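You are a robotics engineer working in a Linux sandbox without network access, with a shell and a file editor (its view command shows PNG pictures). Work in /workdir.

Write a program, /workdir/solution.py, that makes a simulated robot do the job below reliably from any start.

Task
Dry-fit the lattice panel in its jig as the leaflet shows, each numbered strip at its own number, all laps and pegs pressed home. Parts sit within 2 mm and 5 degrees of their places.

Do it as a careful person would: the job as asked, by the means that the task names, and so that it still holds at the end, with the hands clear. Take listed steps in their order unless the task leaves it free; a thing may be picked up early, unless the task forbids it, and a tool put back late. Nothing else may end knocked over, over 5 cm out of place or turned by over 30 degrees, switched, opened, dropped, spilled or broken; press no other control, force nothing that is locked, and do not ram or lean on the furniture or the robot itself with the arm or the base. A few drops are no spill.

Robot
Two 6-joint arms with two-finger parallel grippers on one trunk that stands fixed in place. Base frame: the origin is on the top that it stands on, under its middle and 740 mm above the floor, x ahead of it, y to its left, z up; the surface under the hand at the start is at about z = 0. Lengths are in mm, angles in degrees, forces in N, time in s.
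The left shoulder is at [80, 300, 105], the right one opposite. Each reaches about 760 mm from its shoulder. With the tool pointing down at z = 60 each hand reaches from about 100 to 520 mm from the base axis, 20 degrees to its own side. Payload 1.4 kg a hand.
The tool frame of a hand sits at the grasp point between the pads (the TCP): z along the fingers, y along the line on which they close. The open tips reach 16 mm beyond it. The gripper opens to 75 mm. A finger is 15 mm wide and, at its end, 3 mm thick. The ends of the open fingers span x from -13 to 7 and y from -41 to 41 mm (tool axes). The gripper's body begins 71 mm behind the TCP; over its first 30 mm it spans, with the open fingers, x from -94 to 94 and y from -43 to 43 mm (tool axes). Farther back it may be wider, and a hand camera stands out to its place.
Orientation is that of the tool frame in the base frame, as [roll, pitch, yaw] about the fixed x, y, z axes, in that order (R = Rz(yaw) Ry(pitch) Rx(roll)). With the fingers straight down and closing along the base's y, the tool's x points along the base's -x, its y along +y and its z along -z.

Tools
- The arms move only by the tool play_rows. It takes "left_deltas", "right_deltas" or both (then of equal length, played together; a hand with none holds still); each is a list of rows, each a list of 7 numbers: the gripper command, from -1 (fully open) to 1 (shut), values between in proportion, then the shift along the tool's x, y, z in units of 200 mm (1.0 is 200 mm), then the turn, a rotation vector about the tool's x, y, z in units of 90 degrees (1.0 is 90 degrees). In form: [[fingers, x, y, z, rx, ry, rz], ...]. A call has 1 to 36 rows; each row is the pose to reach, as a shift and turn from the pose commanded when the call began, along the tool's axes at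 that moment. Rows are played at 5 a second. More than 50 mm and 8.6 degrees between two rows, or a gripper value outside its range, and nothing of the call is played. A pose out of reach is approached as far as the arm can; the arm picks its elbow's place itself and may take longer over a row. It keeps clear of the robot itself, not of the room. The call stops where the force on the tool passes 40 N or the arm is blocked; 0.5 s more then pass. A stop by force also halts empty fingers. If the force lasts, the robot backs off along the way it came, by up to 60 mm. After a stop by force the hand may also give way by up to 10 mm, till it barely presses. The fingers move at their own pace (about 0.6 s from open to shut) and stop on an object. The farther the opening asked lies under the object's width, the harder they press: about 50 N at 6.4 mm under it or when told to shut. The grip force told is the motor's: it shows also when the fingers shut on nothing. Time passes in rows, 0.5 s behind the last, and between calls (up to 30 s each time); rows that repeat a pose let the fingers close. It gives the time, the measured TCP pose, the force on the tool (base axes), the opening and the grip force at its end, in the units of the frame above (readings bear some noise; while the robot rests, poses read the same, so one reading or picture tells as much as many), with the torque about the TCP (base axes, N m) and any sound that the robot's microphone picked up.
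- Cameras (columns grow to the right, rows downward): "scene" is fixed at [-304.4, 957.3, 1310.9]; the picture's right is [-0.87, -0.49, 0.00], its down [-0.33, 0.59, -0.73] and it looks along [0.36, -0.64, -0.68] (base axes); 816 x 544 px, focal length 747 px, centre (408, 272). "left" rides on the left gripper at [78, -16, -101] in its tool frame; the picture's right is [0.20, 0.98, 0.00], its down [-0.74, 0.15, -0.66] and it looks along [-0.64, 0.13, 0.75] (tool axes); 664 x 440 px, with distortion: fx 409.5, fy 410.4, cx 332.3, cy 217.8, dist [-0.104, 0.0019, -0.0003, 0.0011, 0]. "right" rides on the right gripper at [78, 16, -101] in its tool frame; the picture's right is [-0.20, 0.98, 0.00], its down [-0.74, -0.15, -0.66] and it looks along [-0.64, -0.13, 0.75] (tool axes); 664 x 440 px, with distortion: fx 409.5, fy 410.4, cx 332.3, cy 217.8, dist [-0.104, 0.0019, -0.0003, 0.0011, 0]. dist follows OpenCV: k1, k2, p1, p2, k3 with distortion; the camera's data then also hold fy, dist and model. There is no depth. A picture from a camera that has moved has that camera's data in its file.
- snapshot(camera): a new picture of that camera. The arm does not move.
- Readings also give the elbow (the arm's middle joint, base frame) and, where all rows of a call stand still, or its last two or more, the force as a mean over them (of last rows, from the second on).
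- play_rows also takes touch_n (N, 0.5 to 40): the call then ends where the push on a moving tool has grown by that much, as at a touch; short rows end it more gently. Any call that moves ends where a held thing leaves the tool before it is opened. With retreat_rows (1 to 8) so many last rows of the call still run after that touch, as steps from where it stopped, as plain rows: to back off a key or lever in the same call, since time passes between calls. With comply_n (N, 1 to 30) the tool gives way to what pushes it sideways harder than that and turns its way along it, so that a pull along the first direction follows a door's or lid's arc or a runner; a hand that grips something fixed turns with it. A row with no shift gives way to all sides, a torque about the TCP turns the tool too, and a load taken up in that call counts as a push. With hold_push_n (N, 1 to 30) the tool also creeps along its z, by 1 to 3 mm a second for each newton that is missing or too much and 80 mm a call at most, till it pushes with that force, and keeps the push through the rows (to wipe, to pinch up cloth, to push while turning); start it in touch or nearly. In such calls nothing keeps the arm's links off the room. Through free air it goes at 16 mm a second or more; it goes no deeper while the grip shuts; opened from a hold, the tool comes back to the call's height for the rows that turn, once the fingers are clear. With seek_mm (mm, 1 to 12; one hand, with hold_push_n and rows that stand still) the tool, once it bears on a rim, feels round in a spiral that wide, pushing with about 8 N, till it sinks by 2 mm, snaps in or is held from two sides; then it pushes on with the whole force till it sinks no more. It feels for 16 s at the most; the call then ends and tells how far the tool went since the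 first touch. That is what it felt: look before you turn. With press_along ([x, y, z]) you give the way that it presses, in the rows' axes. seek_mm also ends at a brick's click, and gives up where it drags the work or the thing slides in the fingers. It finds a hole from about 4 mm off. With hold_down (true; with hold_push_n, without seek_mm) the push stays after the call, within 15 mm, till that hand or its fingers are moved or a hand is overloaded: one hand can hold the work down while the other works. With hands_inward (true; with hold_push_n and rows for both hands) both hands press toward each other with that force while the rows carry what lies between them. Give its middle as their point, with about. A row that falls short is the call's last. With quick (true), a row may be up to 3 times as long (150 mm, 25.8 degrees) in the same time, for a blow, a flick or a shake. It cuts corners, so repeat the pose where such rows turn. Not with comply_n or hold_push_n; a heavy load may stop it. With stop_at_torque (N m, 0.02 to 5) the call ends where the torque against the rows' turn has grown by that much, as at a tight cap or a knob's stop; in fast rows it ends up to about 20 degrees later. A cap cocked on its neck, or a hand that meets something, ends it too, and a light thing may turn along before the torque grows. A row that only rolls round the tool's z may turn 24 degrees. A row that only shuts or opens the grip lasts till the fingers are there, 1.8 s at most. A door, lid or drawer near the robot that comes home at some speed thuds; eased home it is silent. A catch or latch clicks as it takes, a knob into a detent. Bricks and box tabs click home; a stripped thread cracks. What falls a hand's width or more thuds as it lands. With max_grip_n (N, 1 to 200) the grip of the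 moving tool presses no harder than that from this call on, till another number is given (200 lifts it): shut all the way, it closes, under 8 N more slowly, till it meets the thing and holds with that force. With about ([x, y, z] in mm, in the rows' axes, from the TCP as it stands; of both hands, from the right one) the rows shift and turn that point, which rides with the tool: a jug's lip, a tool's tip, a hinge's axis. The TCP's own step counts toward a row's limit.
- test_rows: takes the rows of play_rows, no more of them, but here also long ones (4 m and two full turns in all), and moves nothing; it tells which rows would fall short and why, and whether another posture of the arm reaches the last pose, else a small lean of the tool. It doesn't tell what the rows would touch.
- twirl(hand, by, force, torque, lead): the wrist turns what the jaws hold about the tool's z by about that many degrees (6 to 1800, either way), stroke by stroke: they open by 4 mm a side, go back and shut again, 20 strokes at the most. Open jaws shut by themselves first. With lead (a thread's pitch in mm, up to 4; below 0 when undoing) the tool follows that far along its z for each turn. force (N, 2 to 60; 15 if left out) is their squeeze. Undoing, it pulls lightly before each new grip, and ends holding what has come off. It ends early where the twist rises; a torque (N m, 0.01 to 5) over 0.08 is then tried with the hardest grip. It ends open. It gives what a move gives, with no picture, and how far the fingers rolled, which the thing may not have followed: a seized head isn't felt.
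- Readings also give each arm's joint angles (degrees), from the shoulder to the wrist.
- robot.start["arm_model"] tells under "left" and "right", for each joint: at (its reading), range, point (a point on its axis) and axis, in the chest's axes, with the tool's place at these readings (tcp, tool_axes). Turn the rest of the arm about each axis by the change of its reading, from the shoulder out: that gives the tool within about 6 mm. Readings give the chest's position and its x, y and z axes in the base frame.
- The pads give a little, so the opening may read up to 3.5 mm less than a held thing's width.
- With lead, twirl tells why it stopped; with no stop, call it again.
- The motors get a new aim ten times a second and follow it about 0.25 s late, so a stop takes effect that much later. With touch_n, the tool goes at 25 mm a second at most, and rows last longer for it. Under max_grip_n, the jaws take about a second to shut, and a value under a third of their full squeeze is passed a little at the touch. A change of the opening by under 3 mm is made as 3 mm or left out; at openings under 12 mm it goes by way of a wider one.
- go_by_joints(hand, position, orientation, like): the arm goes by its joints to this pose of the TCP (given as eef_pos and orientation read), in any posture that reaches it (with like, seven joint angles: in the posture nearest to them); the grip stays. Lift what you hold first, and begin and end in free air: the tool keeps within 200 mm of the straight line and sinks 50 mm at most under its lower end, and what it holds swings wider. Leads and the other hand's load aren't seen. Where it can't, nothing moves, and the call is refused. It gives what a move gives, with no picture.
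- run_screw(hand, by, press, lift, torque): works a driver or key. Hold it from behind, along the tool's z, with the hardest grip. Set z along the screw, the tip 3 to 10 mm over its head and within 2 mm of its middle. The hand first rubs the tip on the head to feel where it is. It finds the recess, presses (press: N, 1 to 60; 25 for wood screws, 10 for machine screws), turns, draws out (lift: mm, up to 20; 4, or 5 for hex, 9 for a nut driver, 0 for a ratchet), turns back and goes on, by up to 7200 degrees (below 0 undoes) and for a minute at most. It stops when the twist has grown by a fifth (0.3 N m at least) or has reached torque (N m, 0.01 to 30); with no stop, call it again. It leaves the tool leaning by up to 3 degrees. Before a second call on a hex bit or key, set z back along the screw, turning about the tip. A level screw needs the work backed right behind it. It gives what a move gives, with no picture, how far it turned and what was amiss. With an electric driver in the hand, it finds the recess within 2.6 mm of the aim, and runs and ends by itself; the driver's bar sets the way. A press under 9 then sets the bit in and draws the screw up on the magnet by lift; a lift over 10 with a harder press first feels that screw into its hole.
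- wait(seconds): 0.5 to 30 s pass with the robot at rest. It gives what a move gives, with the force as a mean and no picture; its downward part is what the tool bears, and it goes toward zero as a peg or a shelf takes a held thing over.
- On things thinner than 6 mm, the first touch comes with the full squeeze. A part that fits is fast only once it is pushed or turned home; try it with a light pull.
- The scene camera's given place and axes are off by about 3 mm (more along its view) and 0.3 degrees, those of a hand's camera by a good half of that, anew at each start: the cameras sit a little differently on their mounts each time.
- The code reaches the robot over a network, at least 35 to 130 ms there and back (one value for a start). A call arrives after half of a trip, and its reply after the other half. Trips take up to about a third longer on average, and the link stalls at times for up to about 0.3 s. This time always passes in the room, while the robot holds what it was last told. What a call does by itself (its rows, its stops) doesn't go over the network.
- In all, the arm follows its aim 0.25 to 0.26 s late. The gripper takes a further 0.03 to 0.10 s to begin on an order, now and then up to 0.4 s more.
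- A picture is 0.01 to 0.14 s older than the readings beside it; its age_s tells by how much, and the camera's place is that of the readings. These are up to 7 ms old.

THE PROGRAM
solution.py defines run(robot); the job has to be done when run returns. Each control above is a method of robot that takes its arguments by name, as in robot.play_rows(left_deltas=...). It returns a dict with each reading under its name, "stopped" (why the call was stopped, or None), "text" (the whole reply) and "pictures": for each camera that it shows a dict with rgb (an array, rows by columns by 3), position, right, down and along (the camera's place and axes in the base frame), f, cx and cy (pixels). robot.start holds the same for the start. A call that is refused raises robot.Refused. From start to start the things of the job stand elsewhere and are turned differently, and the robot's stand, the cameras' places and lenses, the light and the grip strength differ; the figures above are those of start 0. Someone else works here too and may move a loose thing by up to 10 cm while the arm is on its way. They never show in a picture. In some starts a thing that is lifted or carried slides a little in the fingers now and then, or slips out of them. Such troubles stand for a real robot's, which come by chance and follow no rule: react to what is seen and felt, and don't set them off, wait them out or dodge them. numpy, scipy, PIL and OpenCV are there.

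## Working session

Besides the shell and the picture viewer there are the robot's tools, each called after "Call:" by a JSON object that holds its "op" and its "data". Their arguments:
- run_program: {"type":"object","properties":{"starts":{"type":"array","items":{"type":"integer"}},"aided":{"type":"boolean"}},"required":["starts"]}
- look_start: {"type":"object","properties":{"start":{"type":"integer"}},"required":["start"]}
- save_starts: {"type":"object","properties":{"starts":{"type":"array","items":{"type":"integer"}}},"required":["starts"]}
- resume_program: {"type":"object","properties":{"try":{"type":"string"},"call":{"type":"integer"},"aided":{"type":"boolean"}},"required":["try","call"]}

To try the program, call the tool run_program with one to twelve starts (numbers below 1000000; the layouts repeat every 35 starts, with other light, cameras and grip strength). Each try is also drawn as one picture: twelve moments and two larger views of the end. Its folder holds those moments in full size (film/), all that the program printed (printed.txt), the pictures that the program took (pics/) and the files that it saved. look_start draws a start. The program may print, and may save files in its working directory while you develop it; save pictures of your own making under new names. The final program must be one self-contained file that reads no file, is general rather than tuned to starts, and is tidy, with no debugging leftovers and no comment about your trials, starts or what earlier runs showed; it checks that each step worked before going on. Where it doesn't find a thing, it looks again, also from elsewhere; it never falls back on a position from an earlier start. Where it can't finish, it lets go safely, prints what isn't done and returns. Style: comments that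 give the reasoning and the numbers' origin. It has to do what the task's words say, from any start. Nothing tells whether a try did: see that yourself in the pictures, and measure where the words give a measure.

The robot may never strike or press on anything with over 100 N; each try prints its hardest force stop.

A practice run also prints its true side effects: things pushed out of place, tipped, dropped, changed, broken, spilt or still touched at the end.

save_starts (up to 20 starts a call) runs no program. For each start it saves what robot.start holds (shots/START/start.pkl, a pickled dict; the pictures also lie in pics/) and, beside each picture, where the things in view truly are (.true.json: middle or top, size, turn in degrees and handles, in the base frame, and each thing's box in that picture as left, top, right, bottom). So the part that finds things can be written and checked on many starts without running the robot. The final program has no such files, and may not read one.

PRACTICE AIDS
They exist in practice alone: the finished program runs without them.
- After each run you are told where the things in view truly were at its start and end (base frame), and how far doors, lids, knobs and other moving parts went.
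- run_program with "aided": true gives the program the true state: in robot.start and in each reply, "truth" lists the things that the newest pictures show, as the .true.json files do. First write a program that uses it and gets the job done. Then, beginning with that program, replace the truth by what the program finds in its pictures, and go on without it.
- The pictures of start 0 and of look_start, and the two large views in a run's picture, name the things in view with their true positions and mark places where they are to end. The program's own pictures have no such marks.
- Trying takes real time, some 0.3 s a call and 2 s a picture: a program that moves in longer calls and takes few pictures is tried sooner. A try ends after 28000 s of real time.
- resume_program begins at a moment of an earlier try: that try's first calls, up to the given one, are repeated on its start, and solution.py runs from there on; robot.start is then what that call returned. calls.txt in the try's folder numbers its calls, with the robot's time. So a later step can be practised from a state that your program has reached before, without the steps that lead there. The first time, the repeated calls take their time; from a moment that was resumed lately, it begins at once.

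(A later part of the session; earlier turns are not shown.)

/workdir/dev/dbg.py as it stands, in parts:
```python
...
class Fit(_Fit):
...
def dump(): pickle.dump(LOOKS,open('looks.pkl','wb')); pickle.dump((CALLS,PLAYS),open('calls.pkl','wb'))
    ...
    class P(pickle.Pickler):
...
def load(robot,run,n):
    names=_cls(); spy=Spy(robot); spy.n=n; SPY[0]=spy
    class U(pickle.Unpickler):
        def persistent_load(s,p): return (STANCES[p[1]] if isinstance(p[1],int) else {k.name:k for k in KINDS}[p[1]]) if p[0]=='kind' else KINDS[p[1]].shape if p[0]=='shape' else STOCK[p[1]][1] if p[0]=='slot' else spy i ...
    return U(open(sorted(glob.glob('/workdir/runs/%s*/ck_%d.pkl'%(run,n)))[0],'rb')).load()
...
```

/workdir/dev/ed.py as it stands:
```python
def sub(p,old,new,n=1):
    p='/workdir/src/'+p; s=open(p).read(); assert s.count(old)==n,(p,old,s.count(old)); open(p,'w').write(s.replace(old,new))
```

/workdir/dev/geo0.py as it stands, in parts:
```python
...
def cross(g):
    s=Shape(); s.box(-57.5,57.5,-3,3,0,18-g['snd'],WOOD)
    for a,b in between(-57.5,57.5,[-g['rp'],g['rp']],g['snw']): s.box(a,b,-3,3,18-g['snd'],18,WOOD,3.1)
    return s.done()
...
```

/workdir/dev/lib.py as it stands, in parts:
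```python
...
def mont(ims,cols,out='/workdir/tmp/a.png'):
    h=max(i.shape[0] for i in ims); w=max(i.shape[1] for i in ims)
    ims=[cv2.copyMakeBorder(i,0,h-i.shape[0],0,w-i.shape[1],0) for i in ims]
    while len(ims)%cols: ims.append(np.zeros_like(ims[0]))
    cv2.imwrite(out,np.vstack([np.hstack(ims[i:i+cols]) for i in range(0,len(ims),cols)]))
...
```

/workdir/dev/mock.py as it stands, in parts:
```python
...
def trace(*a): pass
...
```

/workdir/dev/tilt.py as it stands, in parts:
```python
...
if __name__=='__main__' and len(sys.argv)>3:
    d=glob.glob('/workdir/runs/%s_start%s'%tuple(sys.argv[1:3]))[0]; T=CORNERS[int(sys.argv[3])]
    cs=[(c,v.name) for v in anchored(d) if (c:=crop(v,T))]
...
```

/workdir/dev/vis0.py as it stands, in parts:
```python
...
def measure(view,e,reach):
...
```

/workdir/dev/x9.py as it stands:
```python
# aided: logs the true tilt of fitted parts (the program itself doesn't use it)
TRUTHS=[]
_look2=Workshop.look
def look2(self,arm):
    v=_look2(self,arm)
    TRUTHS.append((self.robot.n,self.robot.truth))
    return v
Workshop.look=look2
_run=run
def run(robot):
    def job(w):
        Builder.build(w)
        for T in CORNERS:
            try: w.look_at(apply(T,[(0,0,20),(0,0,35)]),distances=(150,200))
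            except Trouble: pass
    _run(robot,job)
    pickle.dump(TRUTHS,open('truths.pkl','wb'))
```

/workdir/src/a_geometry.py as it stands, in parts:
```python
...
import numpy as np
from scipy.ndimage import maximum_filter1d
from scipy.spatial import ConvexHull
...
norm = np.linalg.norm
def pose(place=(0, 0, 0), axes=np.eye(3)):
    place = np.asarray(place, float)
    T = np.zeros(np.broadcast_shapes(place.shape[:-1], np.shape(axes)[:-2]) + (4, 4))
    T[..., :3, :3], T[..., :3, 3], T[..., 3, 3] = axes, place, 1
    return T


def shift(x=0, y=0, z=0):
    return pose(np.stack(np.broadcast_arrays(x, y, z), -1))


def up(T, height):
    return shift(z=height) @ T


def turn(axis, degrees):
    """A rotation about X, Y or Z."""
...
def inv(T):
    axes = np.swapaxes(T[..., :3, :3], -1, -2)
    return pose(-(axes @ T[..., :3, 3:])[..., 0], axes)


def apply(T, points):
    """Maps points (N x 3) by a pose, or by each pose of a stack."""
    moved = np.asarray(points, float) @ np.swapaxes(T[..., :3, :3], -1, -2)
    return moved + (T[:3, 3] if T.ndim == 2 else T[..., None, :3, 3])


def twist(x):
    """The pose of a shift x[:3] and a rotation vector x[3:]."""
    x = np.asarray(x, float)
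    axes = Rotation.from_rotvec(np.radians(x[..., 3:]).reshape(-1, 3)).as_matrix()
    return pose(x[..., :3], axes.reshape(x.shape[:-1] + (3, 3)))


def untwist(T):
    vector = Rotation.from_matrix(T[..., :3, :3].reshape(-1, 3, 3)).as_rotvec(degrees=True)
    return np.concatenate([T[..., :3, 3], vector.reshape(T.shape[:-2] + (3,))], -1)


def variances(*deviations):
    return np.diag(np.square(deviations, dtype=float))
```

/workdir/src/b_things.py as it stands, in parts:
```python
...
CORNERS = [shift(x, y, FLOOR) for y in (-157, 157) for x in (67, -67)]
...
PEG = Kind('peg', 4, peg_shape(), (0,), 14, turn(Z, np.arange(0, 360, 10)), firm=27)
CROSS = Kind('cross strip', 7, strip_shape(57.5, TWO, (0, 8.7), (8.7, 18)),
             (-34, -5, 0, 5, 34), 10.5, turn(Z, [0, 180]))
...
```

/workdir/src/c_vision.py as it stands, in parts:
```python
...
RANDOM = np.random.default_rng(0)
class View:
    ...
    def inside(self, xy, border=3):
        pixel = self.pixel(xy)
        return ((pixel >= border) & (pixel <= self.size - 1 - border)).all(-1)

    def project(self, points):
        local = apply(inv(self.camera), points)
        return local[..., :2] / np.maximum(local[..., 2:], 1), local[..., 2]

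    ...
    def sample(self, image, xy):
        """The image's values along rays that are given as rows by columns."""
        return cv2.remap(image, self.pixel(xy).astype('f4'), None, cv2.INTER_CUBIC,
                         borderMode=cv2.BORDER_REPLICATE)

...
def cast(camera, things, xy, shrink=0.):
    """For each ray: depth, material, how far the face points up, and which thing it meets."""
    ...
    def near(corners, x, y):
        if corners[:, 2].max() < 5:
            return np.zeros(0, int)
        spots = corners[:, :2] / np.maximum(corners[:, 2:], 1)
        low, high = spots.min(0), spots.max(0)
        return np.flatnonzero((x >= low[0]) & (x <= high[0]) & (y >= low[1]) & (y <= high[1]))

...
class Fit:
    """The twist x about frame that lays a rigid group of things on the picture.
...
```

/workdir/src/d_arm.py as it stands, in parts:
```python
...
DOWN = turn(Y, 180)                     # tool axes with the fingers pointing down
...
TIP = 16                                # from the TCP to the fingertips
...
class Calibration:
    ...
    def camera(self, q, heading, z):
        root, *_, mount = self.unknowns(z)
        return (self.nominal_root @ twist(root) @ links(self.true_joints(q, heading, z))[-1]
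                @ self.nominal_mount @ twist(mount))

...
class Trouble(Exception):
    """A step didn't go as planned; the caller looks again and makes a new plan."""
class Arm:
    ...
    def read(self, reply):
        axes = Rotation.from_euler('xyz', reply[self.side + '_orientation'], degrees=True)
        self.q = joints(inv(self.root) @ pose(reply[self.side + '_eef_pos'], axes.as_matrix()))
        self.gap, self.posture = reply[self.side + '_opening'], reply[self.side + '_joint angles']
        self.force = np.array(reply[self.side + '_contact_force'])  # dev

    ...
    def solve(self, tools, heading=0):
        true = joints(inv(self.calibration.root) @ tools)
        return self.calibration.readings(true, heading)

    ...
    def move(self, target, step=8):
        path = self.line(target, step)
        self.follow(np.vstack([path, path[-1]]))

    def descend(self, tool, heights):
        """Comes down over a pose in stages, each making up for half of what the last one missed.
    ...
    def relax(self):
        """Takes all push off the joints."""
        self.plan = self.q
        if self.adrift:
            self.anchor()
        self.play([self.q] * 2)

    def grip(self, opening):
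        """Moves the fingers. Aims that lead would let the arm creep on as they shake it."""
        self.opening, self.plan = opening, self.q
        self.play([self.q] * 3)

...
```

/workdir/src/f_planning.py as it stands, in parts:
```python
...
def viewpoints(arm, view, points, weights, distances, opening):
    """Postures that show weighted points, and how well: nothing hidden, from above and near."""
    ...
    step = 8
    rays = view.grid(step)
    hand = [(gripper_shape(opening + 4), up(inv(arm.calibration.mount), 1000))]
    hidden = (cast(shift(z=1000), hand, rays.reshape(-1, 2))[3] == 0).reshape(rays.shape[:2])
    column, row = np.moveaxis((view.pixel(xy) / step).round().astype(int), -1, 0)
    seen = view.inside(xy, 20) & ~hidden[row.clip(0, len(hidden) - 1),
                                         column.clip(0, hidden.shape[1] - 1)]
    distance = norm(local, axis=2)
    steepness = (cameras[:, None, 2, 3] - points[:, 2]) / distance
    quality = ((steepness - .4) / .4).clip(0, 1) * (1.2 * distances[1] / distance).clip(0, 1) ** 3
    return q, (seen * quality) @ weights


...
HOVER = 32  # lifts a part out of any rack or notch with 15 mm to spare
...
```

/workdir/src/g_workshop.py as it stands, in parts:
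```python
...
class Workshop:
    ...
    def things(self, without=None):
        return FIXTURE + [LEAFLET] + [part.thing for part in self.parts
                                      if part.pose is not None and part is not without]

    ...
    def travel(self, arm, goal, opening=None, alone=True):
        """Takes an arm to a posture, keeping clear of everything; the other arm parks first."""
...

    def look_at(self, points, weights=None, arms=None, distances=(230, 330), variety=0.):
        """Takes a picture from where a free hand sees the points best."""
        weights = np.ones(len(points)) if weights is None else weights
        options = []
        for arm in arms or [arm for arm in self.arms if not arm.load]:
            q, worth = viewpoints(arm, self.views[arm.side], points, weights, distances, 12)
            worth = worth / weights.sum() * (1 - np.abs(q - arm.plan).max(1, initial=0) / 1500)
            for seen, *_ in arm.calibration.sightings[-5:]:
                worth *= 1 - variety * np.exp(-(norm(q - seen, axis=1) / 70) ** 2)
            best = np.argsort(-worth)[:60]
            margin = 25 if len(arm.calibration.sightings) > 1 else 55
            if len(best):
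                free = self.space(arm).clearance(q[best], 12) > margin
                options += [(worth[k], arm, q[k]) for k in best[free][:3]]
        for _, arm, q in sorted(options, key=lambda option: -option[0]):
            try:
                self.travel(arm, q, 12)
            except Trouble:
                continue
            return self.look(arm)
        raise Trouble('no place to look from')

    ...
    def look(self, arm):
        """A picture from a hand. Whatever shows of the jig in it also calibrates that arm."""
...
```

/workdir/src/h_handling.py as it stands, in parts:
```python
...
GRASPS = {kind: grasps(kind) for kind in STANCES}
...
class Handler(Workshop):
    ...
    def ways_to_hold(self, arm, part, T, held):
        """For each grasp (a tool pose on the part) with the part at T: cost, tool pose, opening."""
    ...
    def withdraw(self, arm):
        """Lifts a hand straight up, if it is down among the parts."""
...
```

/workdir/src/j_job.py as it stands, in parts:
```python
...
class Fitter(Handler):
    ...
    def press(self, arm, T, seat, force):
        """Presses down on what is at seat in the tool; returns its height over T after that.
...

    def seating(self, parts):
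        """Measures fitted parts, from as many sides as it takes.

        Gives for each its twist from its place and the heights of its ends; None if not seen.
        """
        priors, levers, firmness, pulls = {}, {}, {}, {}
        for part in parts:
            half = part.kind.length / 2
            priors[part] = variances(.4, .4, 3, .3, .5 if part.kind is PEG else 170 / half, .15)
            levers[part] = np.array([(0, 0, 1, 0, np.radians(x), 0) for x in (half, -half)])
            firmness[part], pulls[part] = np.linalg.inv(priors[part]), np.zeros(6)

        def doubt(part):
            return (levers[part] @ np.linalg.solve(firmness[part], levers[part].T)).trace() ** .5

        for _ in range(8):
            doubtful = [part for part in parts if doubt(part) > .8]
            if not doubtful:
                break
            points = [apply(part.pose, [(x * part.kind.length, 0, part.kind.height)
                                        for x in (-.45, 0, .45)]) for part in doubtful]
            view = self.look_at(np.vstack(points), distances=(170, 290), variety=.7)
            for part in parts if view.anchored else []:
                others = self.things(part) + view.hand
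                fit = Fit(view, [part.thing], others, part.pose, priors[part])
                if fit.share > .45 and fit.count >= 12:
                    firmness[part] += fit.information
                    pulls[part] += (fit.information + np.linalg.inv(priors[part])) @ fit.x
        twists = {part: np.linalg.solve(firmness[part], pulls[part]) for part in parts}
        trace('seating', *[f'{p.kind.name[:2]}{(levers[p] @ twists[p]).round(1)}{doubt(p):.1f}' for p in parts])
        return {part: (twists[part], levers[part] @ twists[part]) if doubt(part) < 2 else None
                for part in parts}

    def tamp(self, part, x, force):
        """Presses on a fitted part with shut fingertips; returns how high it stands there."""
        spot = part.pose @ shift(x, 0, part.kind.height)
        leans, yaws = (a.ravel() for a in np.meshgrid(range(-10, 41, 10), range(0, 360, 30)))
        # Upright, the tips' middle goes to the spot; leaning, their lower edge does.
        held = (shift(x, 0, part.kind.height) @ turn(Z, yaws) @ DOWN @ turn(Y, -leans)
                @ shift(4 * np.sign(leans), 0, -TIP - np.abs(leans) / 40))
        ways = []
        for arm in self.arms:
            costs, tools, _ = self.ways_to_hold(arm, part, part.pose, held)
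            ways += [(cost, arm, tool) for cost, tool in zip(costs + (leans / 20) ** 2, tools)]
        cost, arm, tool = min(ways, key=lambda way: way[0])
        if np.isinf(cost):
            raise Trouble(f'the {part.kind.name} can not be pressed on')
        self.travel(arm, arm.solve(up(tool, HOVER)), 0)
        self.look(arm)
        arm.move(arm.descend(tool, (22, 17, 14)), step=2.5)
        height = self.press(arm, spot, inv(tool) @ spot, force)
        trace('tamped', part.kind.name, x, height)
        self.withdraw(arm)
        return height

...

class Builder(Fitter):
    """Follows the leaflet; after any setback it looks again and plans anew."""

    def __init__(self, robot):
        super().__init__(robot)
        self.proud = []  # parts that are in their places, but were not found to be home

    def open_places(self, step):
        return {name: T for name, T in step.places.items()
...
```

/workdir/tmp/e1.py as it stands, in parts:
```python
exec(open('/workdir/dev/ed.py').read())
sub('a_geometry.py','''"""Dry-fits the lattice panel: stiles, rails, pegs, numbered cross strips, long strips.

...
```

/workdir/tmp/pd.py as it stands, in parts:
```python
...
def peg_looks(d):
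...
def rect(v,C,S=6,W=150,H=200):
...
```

View /workdir/tmp/a.png

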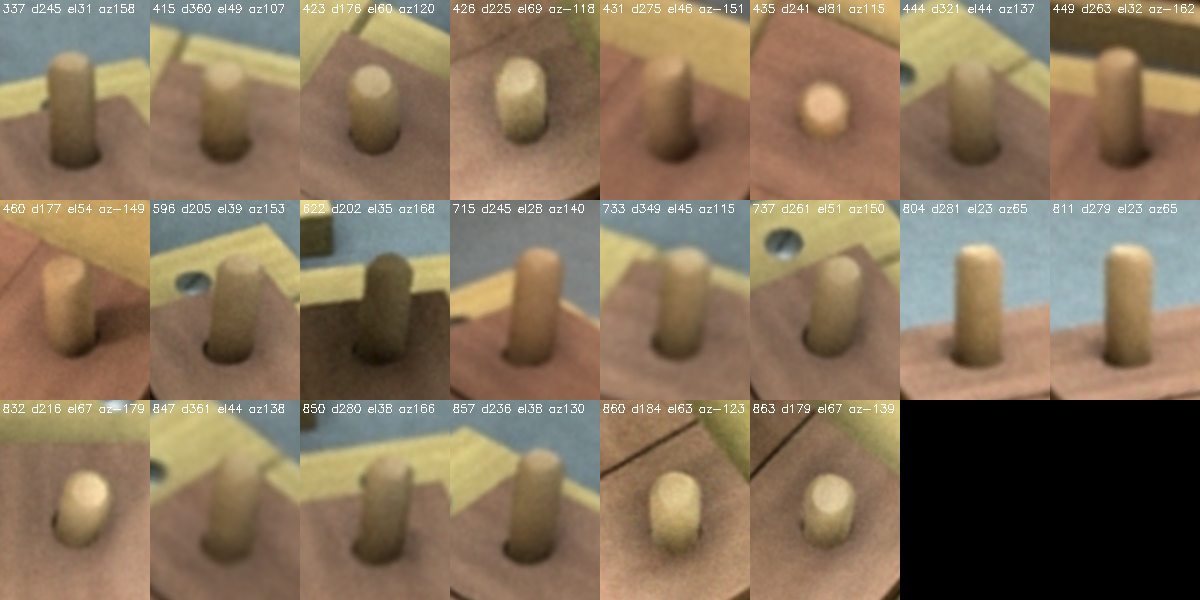

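```bash
cd /workdir && cat > tmp/p2.py <<'E'
# dumps raw profiles across the pegs' outlines for all dev runs
exec(open('/workdir/tmp/pd.py').read())
OFF=np.arange(-8,14.01,.2)
def outline(view,T):
    sight=view.camera[:3,3]-T[:3,3]-(0,0,30); sight/=norm(sight)
    side=np.cross((0,0,1),sight); side/=norm(side); upward=np.cross(sight,side)
    a=np.radians(np.r_[np.zeros(8),np.arange(15,166,15),np.full(8,180)])
    normals=np.outer(np.cos(a),side)+np.outer(np.sin(a),upward)
    flat=normals*(1,1,0); flat/=norm(flat,axis=1,keepdims=True)
    pts=flat*2.5+normals*1.5+(0,0,33.5)
    pts[:8,2]=pts[-8:,2]=np.linspace(18,32,8)
    return T[:3,3]+pts,normals,np.cross(normals,sight),sight
out={}
for d in sorted(glob.glob('/workdir/runs/03[3-79]_*')):
    name=os.path.basename(d)
    try: LL=peg_looks(name)
    except Exception as e: print(name,e); continue
    rows=[]
    for j,n,v,o in LL:
        p,nn,tt,sight=outline(v,CORNERS[j]); dist=norm(v.camera[:3,3]-CORNERS[j][:3,3]-(0,0,30))
        line=sum(v.sample(v.ycc,v.project(p[:,None]+OFF[:,None]*nn[:,None]+t*tt[:,None])[0]) for t in (-.7,0,.7))/3
        rows.append(dict(j=j,n=n,p=p-CORNERS[j][:3,3],nn=nn,sight=sight,dist=dist,line=line.astype('f4')))
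    out[name]=rows
pickle.dump(out,open('/workdir/tmp/prof.pkl','wb')); print(len(out),sum(map(len,out.values())))
E
time OMP_NUM_THREADS=1 python3 tmp/p2.py
```

```text
48 2382
real	1m23.893s
user	1m18.843s
sys	0m2.375s
```

```bash
cd /workdir && cat > tmp/p3.py <<'E'
import pickle,numpy as np,re,sys,cv2
from scipy.ndimage import gaussian_filter1d
norm=np.linalg.norm; np.set_printoptions(precision=1,suppress=True,linewidth=200)
D=pickle.load(open('/workdir/tmp/prof.pkl','rb')); OFF=np.arange(-8,14.01,.2); R=np.random.default_rng(0)
def response(r,K=.12,sig=1.5):
    line=r['line']; g=gaussian_filter1d(line,sig,axis=1,order=1)/.2; lev=gaussian_filter1d(line[...,0],3,axis=1)+10
    m=norm(g,axis=2)/lev*r['dist']/200
    return m/(m+K)
def jac(r):
    p=r['p']-(0,0,8); return np.c_[r['nn'],np.radians(np.cross(p,r['nn']))[:,:2]]
PR=np.array([.4,.4,3,3,3])
def estimate(rows,**kw):
    J=np.vstack([jac(r) for r in rows]); P=np.vstack([response(r,**kw) for r in rows]); I=np.arange(len(J))
    X=R.normal(0,PR,(3000,5)); X[:,2]=R.uniform(-1,10,3000)
    for k in range(5):
        s=P[I,np.rint((X@J.T+8)/.2).astype(int).clip(0,len(OFF)-1)].sum(1)-.15*((X/PR)**2).sum(1)
        best=X[np.argsort(-s)[:30]]; X=np.repeat(best,30,0)+R.normal(0,1,(900,5))*(.2,.2,.6,.8,.8)*.6**k
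    return best.mean(0),s.max()/len(J)
def last_tamp(name):
    return max([0]+[int(m) for m in re.findall(r'(\d+) tamped peg',open('/workdir/runs/%s/log.txt'%name).read())])
if __name__=='__main__':
    ref={}
    for name,rows in D.items():
        t=last_tamp(name); s=''
        for j in range(4):
            late=[r for r in rows if r['j']==j and r['n']>t and r['dist']<330]
            early=[r for r in rows if r['j']==j and r['n']<t-30 and r['dist']<330]
            if len(late)<2: s+=' |      -      '; continue
            x,q=estimate(late); ref[name,j]=x
            s+=' |%2d z%4.1f t%3.1f'%(len(late),x[2],norm(x[3:]))+('*' if norm(x[3:])>3.5 else ' ')
        print(name.replace('start','').ljust(8),s)
    pickle.dump(ref,open('/workdir/tmp/pegref.pkl','wb'))
E
OMP_NUM_THREADS=1 python3 tmp/p3.py
```

```text
033_14    |      -       |      -       |      -       |      -      
033_19    |      -       |      -       |      -       |      -      
033_21    |      -       |      -       |      -       |      -      
033_23    |      -       |      -       |      -       |      -      
034_20    | 5 z 0.6 t0.6  | 3 z-0.6 t1.9  | 8 z-0.3 t3.7* | 5 z-0.2 t0.7 
034_24    | 4 z 0.2 t5.3* |      -       | 8 z-0.2 t0.1  | 2 z-2.4 t0.3 
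034_25    | 4 z-0.0 t1.1  | 4 z-0.3 t0.9  | 5 z-0.1 t1.0  | 3 z-0.2 t1.0 
034_26    | 6 z-0.2 t0.9  | 2 z-1.5 t1.2  | 7 z-0.1 t0.6  | 2 z 0.2 t2.3 
034_27    | 7 z-0.4 t1.0  | 6 z-0.0 t2.2  | 6 z 0.1 t2.2  | 3 z-1.0 t1.5 
034_28    | 4 z 0.2 t1.6  | 4 z-0.4 t1.4  | 6 z-0.1 t0.1  |      -      
034_29    | 3 z-0.2 t0.4  | 2 z-0.3 t0.5  | 7 z-0.1 t0.5  | 7 z-0.6 t1.1 
034_30    | 3 z-0.2 t1.2  | 2 z-1.8 t2.6  |12 z-0.6 t0.6  | 4 z-0.3 t1.3 
034_31    | 4 z 0.2 t1.0  | 4 z-0.1 t2.8  | 8 z-0.1 t2.2  | 3 z-1.1 t0.1 
034_32    | 3 z-0.2 t0.9  | 4 z 0.0 t3.5  | 8 z-0.3 t0.8  | 2 z-0.0 t0.5 
034_33    | 9 z-0.2 t1.2  | 2 z-0.5 t1.0  | 6 z-0.2 t1.3  | 2 z 0.8 t2.8 
034_34    | 4 z-0.4 t0.2  | 3 z-0.3 t0.9  |10 z-0.5 t4.7* | 2 z 0.3 t1.4 
035_35    | 5 z 0.0 t1.7  |      -       | 8 z-0.3 t1.2  | 5 z-0.2 t0.3 
035_36    |10 z-0.4 t1.5  | 2 z 0.1 t0.6  | 8 z-0.3 t1.1  | 5 z-1.9 t1.5 
035_37    | 4 z-0.2 t3.3  | 3 z-0.3 t1.5  | 7 z-0.2 t0.7  | 4 z-0.0 t0.9 
035_38    | 8 z-0.2 t1.3  | 5 z-0.4 t0.1  |11 z-0.2 t0.7  | 7 z-0.2 t1.4 
035_39    | 8 z-0.2 t1.2  | 4 z 0.6 t2.9  | 3 z 0.0 t0.6  | 2 z 0.7 t2.6 
035_40    | 7 z-0.2 t1.7  |      -       | 5 z-0.4 t0.6  | 3 z-0.4 t1.5 
035_42    |      -       | 4 z-0.2 t2.2  | 6 z-0.1 t0.5  | 5 z-2.1 t0.9 
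035_43    |      -       | 2 z-0.3 t1.0  | 8 z-0.4 t0.3  | 4 z-0.3 t0.9 
036_44    | 8 z-0.3 t1.5  | 5 z-0.0 t1.6  | 7 z-0.2 t1.3  | 7 z-0.6 t0.9 
036_45    | 5 z 0.4 t0.8  | 6 z-0.4 t0.4  |10 z 0.0 t0.5  | 5 z-1.3 t2.9 
036_47    |      -       | 6 z-0.3 t2.0  | 8 z-0.3 t1.5  | 4 z-0.9 t0.1 
036_48    | 5 z-0.3 t0.4  | 5 z-0.1 t0.5  | 4 z 0.0 t1.2  | 3 z-0.9 t0.4 
036_50    | 4 z-0.1 t1.0  |      -       | 7 z-0.4 t2.7  | 5 z-0.7 t0.7 
036_51    | 5 z-0.1 t0.8  |      -       | 7 z-0.3 t1.8  | 5 z-0.5 t1.0 
036_52    | 5 z-0.0 t0.9  | 2 z 0.5 t1.5  | 7 z 0.0 t2.6  | 5 z-0.5 t0.4 
036_53    | 2 z-0.7 t0.5  | 5 z-0.3 t1.9  | 7 z-0.1 t1.0  | 7 z-1.2 t1.3 
037_54    | 7 z-0.4 t1.0  | 2 z-1.2 t0.8  | 9 z-0.1 t1.2  | 2 z-1.4 t1.6 
037_55    | 6 z 0.1 t2.2  | 3 z 0.1 t1.1  | 8 z-0.6 t2.6  | 5 z-0.5 t0.6 
037_56    | 4 z-0.2 t1.2  | 2 z-1.5 t2.6  | 9 z-0.2 t0.5  | 6 z-0.2 t0.3 
037_58    | 5 z-0.1 t0.4  |      -       |10 z-0.3 t1.4  | 6 z-0.1 t0.6 
037_59    | 6 z-0.3 t1.1  | 5 z-0.3 t1.1  |11 z-0.2 t0.8  | 5 z-0.2 t1.1 
037_60    | 4 z-0.3 t0.2  | 2 z-0.2 t1.3  | 6 z-0.7 t3.1  | 6 z-1.2 t1.0 
037_61    | 5 z-0.1 t1.3  |      -       | 7 z-0.3 t1.6  |      -      
037_62    | 8 z-0.2 t1.5  | 4 z-0.6 t0.9  | 9 z-0.1 t0.8  | 2 z-1.4 t1.8 
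037_63    | 6 z 0.1 t2.5  | 2 z-1.0 t2.3  | 7 z-0.4 t0.5  | 4 z 0.1 t0.3 
037_64    | 3 z-0.0 t0.9  | 2 z-0.3 t0.4  | 5 z-0.0 t1.3  | 6 z-0.4 t0.4 
037_65    | 5 z-0.2 t2.3  | 7 z-1.0 t4.0* |10 z-0.4 t0.5  | 7 z-0.1 t1.5 
037_66    | 3 z-0.2 t0.2  | 4 z 0.2 t1.5  | 6 z-0.4 t1.5  | 6 z-1.0 t1.3 
039_105   | 6 z 0.1 t1.9  | 4 z-0.9 t0.4  |10 z-0.1 t0.8  | 5 z-1.0 t1.9 
039_109   |11 z-0.8 t5.2* | 3 z-0.6 t1.2  | 5 z-0.4 t1.9  | 5 z 0.2 t0.3 
039_19    | 9 z 0.0 t4.0* |      -       |11 z-0.2 t2.0  | 4 z-0.7 t1.0 
039_21    | 7 z-0.4 t1.5  | 4 z-0.3 t0.9  |12 z-0.1 t0.5  |12 z-0.3 t0.8 
```

```bash
cd /workdir && cat > tmp/p4.py <<'E'
exec(open('/workdir/tmp/pd.py').read())
import re
ref=pickle.load(open('/workdir/tmp/pegref.pkl','rb')); D=pickle.load(open('/workdir/tmp/prof.pkl','rb'))
ims=[]
for a in sys.argv[1:]:
    run,s,j=a.split(','); name='%s_start%s'%(run,s); j=int(j); x=ref[name,j]
    log=open('/workdir/runs/%s/log.txt'%name).read(); print(name,j,x,re.findall(r'(\d+) tamped peg',log))
    LL=[l for l in peg_looks(name) if l[0]==j]; rows={r['n']:r for r in D[name] if r['j']==j}
    LL=[l for l in LL if rows[l[1]]['dist']<330]; LL=[LL[i] for i in np.unique(np.linspace(0,len(LL)-1,9).astype(int))]; row=[]
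    for _,n,v,o in LL:
        im,to=rect(v,CORNERS[j],S=5,W=130,H=150); r=rows[n]; e=r['sight']
        P=apply(CORNERS[j]@shift(z=8)@twist(np.r_[x,0])@shift(z=-8),r['p'])
        for p in to(P): im[int(round(p[1]))%150,int(round(p[0]))%130]=(0,255,0)
        cv2.putText(im,'%s:%d el%d az%d'%(s,n,np.degrees(np.arcsin(e[2])),np.degrees(np.arctan2(e[1],e[0]))),(2,10),0,.36,(255,255,255)); row.append(im)
    ims+=row+[np.zeros_like(row[0])]*(9-len(row))
mont(ims,9)
E
OMP_NUM_THREADS=1 python3 tmp/p4.py 039,19,0 034,24,0 034,34,2 034,20,2 037,65,1
```

```text
039_start19 0 [ 0.02 -0.05  0.01 -2.52 -3.16] ['528']
034_start24 0 [-0.13  0.08  0.18 -4.06 -3.37] ['413']
034_start34 2 [ 0.18 -0.03 -0.54 -2.96 -3.68] ['527', '538', '551']
034_start20 2 [-0.28 -0.24 -0.26  2.69 -2.48] ['391', '402']
037_start65 1 [ 0.01 -0.26 -1.05 -3.68 -1.58] []
```

View /workdir/tmp/a.png

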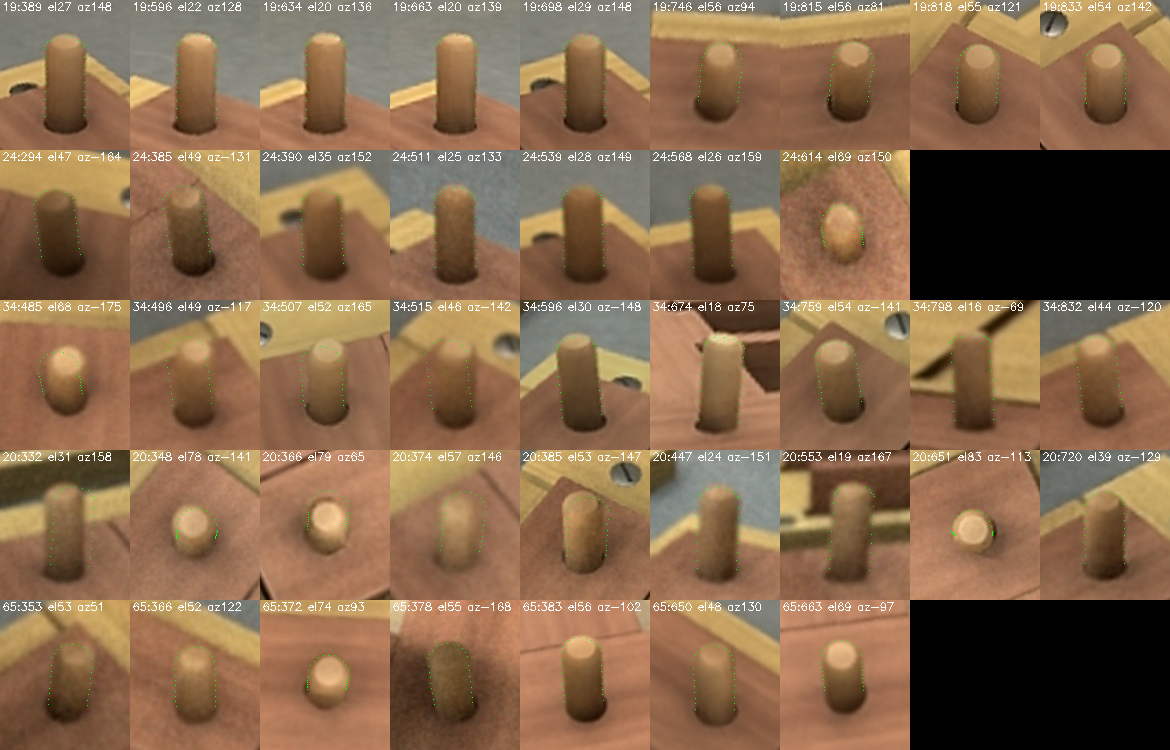

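```bash
cd /workdir && cat > tmp/p5.py <<'E'
exec(open('/workdir/tmp/p3.py').read().split("if __name__")[0])
TR={('039_start19',0):2,('039_start19',1):0,('039_start19',2):1,('039_start19',3):0,('039_start21',0):2,('039_start21',1):0,('039_start21',2):0,('039_start21',3):0,('039_start105',0):1,('039_start105',1):1,('039_start105',2):1,('039_start109',0):6,('039_start109',1):0,('039_start109',2):1,('039_start109',3):0}
def prep(r,K=.12,sig=1.5,rim=3,sub=0,pw=0,chroma=1,bias=0):
    line=r['line']*(1,chroma,chroma); g=gaussian_filter1d(line,sig,axis=1,order=1)/.2; lev=gaussian_filter1d(line[...,0],3,axis=1)+10
    m=norm(g,axis=2)/lev*r['dist']/200; P=m/(m+K)
    if sub: P=P-gaussian_filter1d(P,sub,axis=1)*.7
    P=np.roll(P,-bias,1)
    el=np.arcsin(r['sight'][2]); keep=r['p'][:,2]-16>rim*np.tan(el); keep[8:-8]=True
    return jac(r)[keep],P[keep]*(200/r['dist'])**pw
def est(rows,pw_=.15,**kw):
    JP=[prep(r,**kw) for r in rows]; J=np.vstack([a for a,_ in JP]); P=np.vstack([b for _,b in JP]); I=np.arange(len(J))
    X=R.normal(0,PR,(2000,5)); X[:,2]=R.uniform(-3,10,2000)
    for k in range(5):
        s=P[I,np.rint((X@J.T+8)/.2).astype(int).clip(0,len(OFF)-1)].sum(1)-pw_*((X/PR)**2).sum(1)
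        best=X[np.argsort(-s)[:20]]; X=np.repeat(best,25,0)+R.normal(0,1,(500,5))*(.2,.2,.6,.8,.8)*.6**k
    return best.mean(0)
def doubt(rows,**kw):
    H=np.diag(1/PR**2)
    for r in rows:
        J=prep(r,**kw)[0]; H=H+J.T@J/(.6*r['dist']/200)**2
    C=np.linalg.inv(H); return np.sqrt(C[2,2]),np.sqrt(np.linalg.eigvalsh(C[3:,3:]).max())
LATE={}
for name,rows in D.items():
    t=last_tamp(name)
    for j in range(4): LATE[name,j]=[r for r in rows if r['j']==j and r['n']>t and r['dist']<330 and r['sight'][2]<.93]
pairs=[]
for k,l in LATE.items():
    for _ in range(20):
        p=R.permutation(len(l)); a,b=[l[i] for i in p[::2]],[l[i] for i in p[1::2]]
        if len(l)>3 and max(doubt(a)[1],doubt(b)[1])<.9: pairs.append((a,b)); break
if __name__=='__main__':
  print(len(pairs))
  for kw in [dict(rim=0),dict(),dict(rim=5),dict(K=.3),dict(K=.05),dict(sub=6),dict(chroma=2),dict(chroma=.5),dict(pw_=.4),dict(pw_=1),dict(sig=.8),dict(bias=1),dict(bias=-1)]:
    E=np.array([(est(a,**kw),est(b,**kw)) for a,b in pairs]); d=norm((E[:,0]-E[:,1])[:,3:],axis=1)/2**.5; z=E[...,2].ravel()
    t=np.array([norm(est(LATE[k],**kw)[3:])-v for k,v in TR.items() if len(LATE[k])>2])
    print(str(kw).ljust(16),'tilt noise med %.2f p90 %.2f max %.1f'%(np.median(d),np.percentile(d,90),d.max()),'z',np.percentile(z,(1,10,50,90,99)),'vs truth',t)
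E
OMP_NUM_THREADS=1 python3 tmp/p5.py
```

```text
7
{'rim': 0}       tilt noise med 0.41 p90 0.80 max 1.0 z [-1.  -0.6 -0.2 -0.1 -0. ] vs truth [ 2.3  0.8  1.1 -0.5  0.9  0.6  0.5  1.   0.  -0.8  0.9  0.3]
{}               tilt noise med 0.21 p90 0.51 max 0.8 z [-0.9 -0.6 -0.2 -0.1 -0.1] vs truth [ 1.7  0.7  0.6 -0.5  0.8  0.6  0.4  0.9 -0.2 -0.7  0.8  0.3]
{'rim': 5}       tilt noise med 0.24 p90 0.86 max 1.0 z [-1.  -0.6 -0.2 -0.1 -0.1] vs truth [ 2.   0.9  0.8 -0.2  0.8  0.5  0.3  1.  -0.4 -1.3  0.7  0.4]
{'K': 0.3}       tilt noise med 0.41 p90 0.70 max 0.8 z [-0.9 -0.6 -0.2 -0.1 -0. ] vs truth [ 2.   0.9  0.6 -0.2  0.5  0.7  0.2  1.2 -0.4 -0.9  0.6  0.4]
{'K': 0.05}      tilt noise med 0.31 p90 0.53 max 0.7 z [-0.9 -0.7 -0.3 -0.1 -0.1] vs truth [ 1.9  0.8  0.9 -0.5  0.8  0.5  0.3  0.9 -0.7 -0.7  0.8  0.3]
{'sub': 6}       tilt noise med 0.36 p90 0.66 max 0.7 z [-1.  -0.6 -0.2 -0.  -0. ] vs truth [ 2.1  0.6  0.5  0.1  0.7  0.8  0.3  1.2 -0.2 -0.7  0.7  0.3]
{'chroma': 2}    tilt noise med 0.17 p90 0.47 max 0.7 z [-0.8 -0.7 -0.2 -0.1 -0.1] vs truth [ 1.6  0.8  0.7 -0.3  0.6  0.5  0.8  0.7 -0.5 -0.7  0.5  1. ]
{'chroma': 0.5}  tilt noise med 0.53 p90 0.66 max 0.7 z [-0.9 -0.6 -0.2 -0.1 -0. ] vs truth [ 1.4  0.8  0.6 -0.4  0.9  0.6  0.2  1.4 -0.1 -0.7  1.1  0.2]
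{'pw_': 0.4}     tilt noise med 0.26 p90 0.42 max 0.5 z [-1.  -0.6 -0.2 -0.1 -0. ] vs truth [ 1.7  0.5  0.8 -0.5  0.8  0.5  0.4  0.9 -0.3 -0.7  0.4  0.3]
{'pw_': 1}       tilt noise med 0.26 p90 0.50 max 0.6 z [-1.  -0.6 -0.2 -0.1 -0.1] vs truth [ 1.4  0.6  1.  -0.8  0.9  0.5  0.6  0.7  0.2 -1.1  0.4  0.2]
{'sig': 0.8}     tilt noise med 0.36 p90 0.47 max 0.5 z [-1.1 -0.7 -0.2 -0.1 -0.1] vs truth [ 1.6  0.8  0.5 -0.1  0.5  0.6  0.3  0.8  0.  -0.9  0.9  0.4]
{'bias': 1}      tilt noise med 0.44 p90 0.58 max 0.7 z [-1.3 -1.  -0.5 -0.4 -0.4] vs truth [ 2.   0.7  0.4 -0.   0.3  0.4  0.5  1.  -0.3 -0.7  0.6  0.3]
{'bias': -1}     tilt noise med 0.45 p90 0.58 max 0.6 z [-0.5 -0.3  0.1  0.2  0.3] vs truth [ 1.5  0.5  0.9 -0.2  1.2  0.6  0.1  0.8 -0.7 -1.2  1.1  0.6]
```

```bash
cd /workdir && cp -r src tmp/src_ctx10 && python3 - <<'E'
exec(open('/workdir/dev/ed.py').read())
s=open('/workdir/src/j_job.py').read()
a=s.index("    def seating(self, parts):"); b=s.index("    def tamp(self, part, x, force):")
s=s[:a]+'''    def seating(self, parts):
        """Measures fitted parts, from as many sides as it takes.

        Gives for each its twist from its place, or None if it wasn't seen well enough.
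        """
        gauges = {part: (PegGauge if part.kind is PEG else Gauge)(part.kind, part.pose)
                  for part in parts}
        for _ in range(8 + 2 * sum(part.kind is PEG for part in parts)):
            doubtful = [part for part in parts if gauges[part].doubt() > .8]
            if not doubtful:
                break
            pegs = [part for part in doubtful if part.kind is PEG]
            if pegs and (len(pegs) == len(doubtful) or RANDOM.random() < .5):
                peg = pegs[RANDOM.integers(len(pegs))]
                view = self.look_at(apply(peg.pose, [(0, 0, 16), (0, 0, 40)]), distances=(150, 230),
                                    variety=.3, taste=gauges[peg].gain)
            else:
                points = [apply(part.pose, [(x * part.kind.length, 0, part.kind.height)
                                            for x in (-.45, 0, .45)])
                          for part in doubtful if part not in pegs]
                view = self.look_at(np.vstack(points), distances=(170, 290), variety=.7)
            for part in parts if view.anchored else []:
                gauges[part].add(view, self.things(part) + view.hand)
        seats = {part: gauge.result() if gauge.doubt() < 2 else None
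                 for part, gauge in gauges.items()}
        trace('seating', *[f'{p.kind.name[:2]}{g.result()[2:5].round(1) if p.kind is PEG else (g.levers @ g.result()).round(1)}{g.doubt():.1f}' for p, g in gauges.items()])
        return seats

'''+s[b:]
open('/workdir/src/j_job.py','w').write(s)
E
grep -n "viewpoints\|ways_to_hold" src/*.py dev/mock.py
```

```text
src/f_planning.py:121:def viewpoints(arm, view, points, weights, distances, opening):
src/g_workshop.py:144:            q, worth = viewpoints(arm, self.views[arm.side], points, weights, distances, 12)
src/h_handling.py:13:    def ways_to_hold(self, arm, part, T, held):
src/h_handling.py:41:        return np.array([self.ways_to_hold(arm, part, T, held)[0] + costs / 2 for arm in self.arms])
src/h_handling.py:123:        _, (tool,), (opening,) = self.ways_to_hold(arm, part, part.pose, GRASPS[kind][0][[grasp]])
src/h_handling.py:273:        (cost,), (tool,), _ = self.ways_to_hold(arm, part, up(T, 2.5), inv(seat)[None])
src/j_job.py:200:            costs, tools, _ = self.ways_to_hold(arm, part, part.pose, held)
src/j_job.py:283:        costs = [self.ways_to_hold(arm, part, up(T, 2.5), inv(seat)[None])[0][0] for T in spots]
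dev/mock.py:52:            c0,(tool,),(op,)=w.ways_to_hold(arm,part,part.pose,GRASPS[kind][0][[grasp]])
dev/mock.py:56:            (c1,),(tool,),_=w.ways_to_hold(arm,part,up(target,2.5),held[None])
```

```bash
cd /workdir && cp tmp/src_ctx10/j_job.py src/ && python3 - <<'E'
exec(open('/workdir/dev/ed.py').read())
s=open('/workdir/src/e_finding.py').read().rstrip('\n')+'''


def from_above(sights):
    """How well wood shows along these directions to the camera, from 0 to 1."""
    return ((sights[..., 2] - .4) / .4).clip(0, 1)


class Gauge:
    """Gathers from several pictures how a fitted part sits, as a twist from its place T."""

    merit = staticmethod(from_above)

    def __init__(self, kind, T):
        half = kind.length / 2
        self.kind, self.T, self.prior = kind, T, variances(.4, .4, 3, .3, 170 / half, .15)
        self.points = apply(T, [(x * half, 0, kind.height) for x in (-.9, 0, .9)])
        # What matters of the twist: the heights of the two ends.
        self.levers = np.array([(0, 0, 1, 0, np.radians(x), 0) for x in (half, -half)])
        self.information, self.pull = np.zeros((6, 6)), np.zeros(6)

    def covariance(self):
        return np.linalg.inv(self.information + np.linalg.inv(self.prior))

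    def doubt(self):
        return np.sqrt(np.trace(self.levers @ self.covariance() @ self.levers.T))

    def add(self, view, others):
        fit = Fit(view, [(self.kind.shape, self.T)], others, self.T, self.prior)
        if fit.share > .45 and fit.count >= 12:
            self.information += fit.information
            self.pull += (fit.information + np.linalg.inv(self.prior)) @ fit.x

    def result(self):
        return self.covariance() @ self.pull


class PegGauge(Gauge):
    """The same for a peg, which may also lean in its hole. That is told to about a degree.

    Its round sides may be brighter or darker than what is behind them, so any step counts.
    """

    OFFSETS = np.arange(-8, 14, .2)  # where the outline is sought, across itself

    def __init__(self, kind, T):
        super().__init__(kind, T)
        self.T, self.prior = up(T, 8), variances(.4, .4, 3, 3, 3, .01)  # about the hole's middle
        self.levers = np.diag([0, 0, 1, .5, .5, 0])
        self.sides, self.slopes, self.steps = np.zeros((0, 3)), [], []

    def merit(self, sights):
        """Best from 40 degrees up, and at right angles to the earlier looks."""
        alike = 1 - (sights @ self.sides.T) ** 2 / (1.001 - sights[..., 2:] ** 2)
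        return np.exp(-((sights[..., 2] - .64) / .25) ** 2) * (1 - .8 * alike.max(-1, initial=0))

    def add(self, view, others):
        sight = (view.camera - up(self.T, 22))[:3, 3]
        distance, sight = norm(sight), sight / norm(sight)
        side = np.cross((0, 0, 1), sight) / norm(sight[:2])
        # Both sides, from where they show clear of the hole's dark rim, and the rounded top.
        zs = np.arange(24, 8 + 3 * sight[2] / norm(sight[:2]), -2)
        angles = np.radians(np.r_[0 * zs, 15:180:15, 0 * zs + 180])
        across = np.c_[np.cos(angles), np.sin(angles)] @ [side, np.cross(sight, side)]
        points = np.c_[2.5 * across[:, :2] / norm(across[:, :2], axis=1, keepdims=True),
                       np.r_[zs, np.full(11, 25.5), zs]] + 1.5 * across
        xy, depth = view.project(self.T[:3, 3] + points)
        if distance > 330 or len(zs) < 4 or not view.inside(xy, 8).all() \\
                or (cast(view.camera, others, xy)[0] < depth).any():
            return
        spots = self.T[:3, 3] + points[:, None] + self.OFFSETS[:, None] * across[:, None]
        line = sum(view.sample(view.ycc, view.project(spots + along[:, None])[0])
                   for along in np.multiply.outer((-.7, 0, .7), np.cross(across, sight))) / 3
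        change = norm(gaussian_filter1d(line * (1, 1.5, 1.5), 1.5, 1, order=1), axis=2)
        change *= distance / (gaussian_filter1d(line[..., 0], 3, 1) + 10)
        self.steps.append(change / (change + 5))  # so that faint steps count too
        J = np.c_[across, np.radians(np.cross(points, across))]
        self.sides, self.slopes = np.vstack([self.sides, side]), self.slopes + [J]
        self.information += J.T @ J * (view.f / distance / 1.2) ** 2  # 1.2 pixels for each point

    def result(self):
        """Draws twists, each time closer around those that lay most of the outline on steps."""
        J, steps = np.vstack(self.slopes), np.vstack(self.steps)
        best = np.outer(np.linspace(0, 8, 60), (0, 0, 1, 0, 0, 0))
        for scale in (1, .3, .15, .08, .04):
            twists = best.repeat(40, 0)
            twists += scale * RANDOM.multivariate_normal(np.zeros(6), self.prior, len(twists))
            index = np.searchsorted(self.OFFSETS[:-1] + .1, twists @ J.T)
            scores = steps[np.arange(len(J)), index].sum(1) \\
                - .5 * (twists ** 2 / self.prior.diagonal()).sum(1)
            best = twists[np.argsort(-scores)[:20]]
        return best.mean(0)

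'''
open('/workdir/src/e_finding.py','w').write(s)
sub('a_geometry.py',"import maximum_filter1d","import gaussian_filter1d, maximum_filter1d")
sub('f_planning.py','''def viewpoints(arm, view, points, weights, distances, opening):
    """Postures that show weighted points, and how well: nothing hidden, from above and near."""
    count = 5000
    targets = points[RANDOM.choice(len(points), count, p=weights / weights.sum())]
    targets[::2] = weights @ points / weights.sum()
''','''def viewpoints(arm, view, points, distances, opening, merit):
    """Postures that show some points, and how well: not hidden, near, from a direction of merit."""
    count = 5000
    targets = points[RANDOM.choice(len(points), count)].astype(float)
    targets[::2] = points.mean(0)
''')
sub('f_planning.py','''    steepness = (cameras[:, None, 2, 3] - points[:, 2]) / distance
    quality = ((steepness - .4) / .4).clip(0, 1) * (1.2 * distances[1] / distance).clip(0, 1) ** 3
    return q, (seen * quality) @ weights
''','''    sights = (cameras[:, None, :3, 3] - points) / distance[..., None]
    return q, (seen * merit(sights) * (1.2 * distances[1] / distance).clip(0, 1) ** 3).mean(1)
''')
sub('g_workshop.py','''    def look_at(self, points, weights=None, arms=None, distances=(230, 330), variety=0.):
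        """Takes a picture from where a free hand sees the points best."""
        weights = np.ones(len(points)) if weights is None else weights
''','''    def look_at(self, points, arms=None, distances=(230, 330), variety=0., merit=from_above):
        """Takes a picture from where a free hand sees the points best."""
''')
sub('g_workshop.py','''viewpoints(arm, self.views[arm.side], points, weights, distances, 12)
            worth = worth / weights.sum() * (1 - np.abs(q - arm.plan).max(1, initial=0) / 1500)
''','''viewpoints(arm, self.views[arm.side], points, distances, 12, merit)
            worth *= 1 - np.abs(q - arm.plan).max(1, initial=0) / 1500
''')
sub('h_handling.py','''    def ways_to_hold(self, arm, part, T, held):
        """For each grasp (a tool pose on the part) with the part at T: cost, tool pose, opening."""
        kind = part.kind
        tools = T @ kind.alike[:, None] @ held
''','''    def ways_to_hold(self, arm, part, T, held, turned=True):
        """For each grasp (a tool pose on the part) with the part at T: cost, tool pose, opening.

        turned: whether a grasp may be turned in the ways that leave the part alike.
        """
        kind = part.kind
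        tools = T @ kind.alike[:None if turned else 1, None] @ held
''')
s=open('/workdir/src/j_job.py').read()
a=s.index("    def seating(self, parts):"); b=s.index("class Builder(Fitter):")
s=s[:a]+'''    def measure(self, parts):
        """Looks at fitted parts from as many sides as it takes; gives the gauge of each."""
        gauges = {part: (PegGauge if part.kind is PEG else Gauge)(part.kind, part.pose)
                  for part in parts}

        def merit(sights):
            shares = np.split(sights, len(doubtful), 1)
            return np.hstack([gauge.merit(share) for gauge, share in zip(doubtful, shares)])

        for _ in range(8 + 2 * sum(part.kind is PEG for part in parts)):
            doubtful = [gauge for gauge in gauges.values() if gauge.doubt() > .8]
            if not doubtful:
                break
            view = self.look_at(np.vstack([gauge.points for gauge in doubtful]),
                                distances=(170, 290), variety=.7, merit=merit)
            for part in parts if view.anchored else []:
                gauges[part].add(view, self.things(part) + view.hand)
        trace('seating', _, *[f'{p.kind.name[:2]}{"?" if g.doubt() > 2 else g.result()[2:5].round(1) if p.kind is PEG else (g.levers @ g.result()).round(1)}{g.doubt():.1f}' for p, g in gauges.items()])
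        return gauges

    def reach(self, part, held, costs, opening=None):
        """Takes a hand over the best of some tool poses on a fitted part; gives arm and pose."""
        ways = []
        for arm in self.arms:
            more, tools, openings = self.ways_to_hold(arm, part, part.pose, held, turned=False)
            ways += [(arm, *way) for way in zip(tools, openings, costs + more)]
        arm, tool, roomy, cost = min(ways, key=lambda way: way[-1])
        if np.isinf(cost):
            raise Trouble(f'the {part.kind.name} can not be reached in its place')
        self.travel(arm, arm.solve(up(tool, HOVER)), roomy if opening is None else opening)
        self.look(arm)
        return arm, tool

    def tamp(self, part, x, force):
        """Presses on a fitted part with shut fingertips."""
        spot = part.pose @ shift(x, 0, part.kind.height)
        leans, yaws = (a.ravel() for a in np.meshgrid(range(-10, 41, 10), range(0, 360, 15)))
        # Upright, the tips' middle goes to the spot; leaning, their lower edge does.
        held = (shift(x, 0, part.kind.height) @ turn(Z, yaws) @ DOWN @ turn(Y, -leans)
                @ shift(4 * np.sign(leans), 0, -TIP - np.abs(leans) / 40))
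        arm, tool = self.reach(part, held, (leans / 20) ** 2, 0)
        arm.move(arm.descend(tool, (22, 17, 14)), step=2.5)
        height = 0  # dev
        self.press(arm, spot, inv(tool) @ spot, force)
        trace('tamped', part.kind.name, x, (inv(tool) @ arm.tool)[2, 3])
        self.withdraw(arm)

    def square(self, peg, lean):
        """Rights a peg that leans (a rotation vector), by pinching it between upright pads."""
        held, costs = GRASPS[PEG]
        held = (PEG.alike[:, None] @ held).reshape(-1, 4, 4)
        left = (peg.pose @ held)[:, :3, Y] @ lean  # the pads can't right it about their own axis
        arm, tool = self.reach(peg, held, np.resize(costs, len(held)) + left ** 2)
        arm.descend(tool, (24, 16, 7, 0))
        opening = arm.opening
        arm.grip(0)
        arm.relax()
        trace('squared', peg.pose[:2, 3], lean, tool[:3, Y] @ lean, untwist(inv(tool) @ arm.tool))
        arm.grip(opening)
        self.withdraw(arm)

    def inspect(self, step):
        """Checks all that is fitted, presses home what stands proud, and rights leaning pegs.

        A part of this step that still isn't home counts as loose again. Others are returned.
        """
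        parts = [part for part in self.parts if part.fitted
                 and (part.kind is not PEG or step.kind is not CROSS)]
        for chances in (3, 2, 1, 0):
            gauges, parts = self.measure(parts), []
            for part, gauge in gauges.items():
                pass
        return [part for part in parts if part.fitted]


'''+s[b:]
open('/workdir/src/j_job.py','w').write(s)
E
grep -n "look_at(" src/*.py dev/mock.py dev/x9.py
```

```text
src/g_workshop.py:139:    def look_at(self, points, arms=None, distances=(230, 330), variety=0., merit=from_above):
src/g_workshop.py:296:            self.take_stock(self.look_at(points, distances=(150, 230), variety=.5))
src/g_workshop.py:327:                self.take_stock(self.look_at(points, variety=.4))
src/g_workshop.py:359:                view = self.look_at(points, arms=[arm], distances=(200, 330), variety=.9)
src/j_job.py:176:            view = self.look_at(np.vstack([gauge.points for gauge in doubtful]),
dev/x9.py:14:            try: w.look_at(apply(T,[(0,0,20),(0,0,35)]),distances=(150,200))
```

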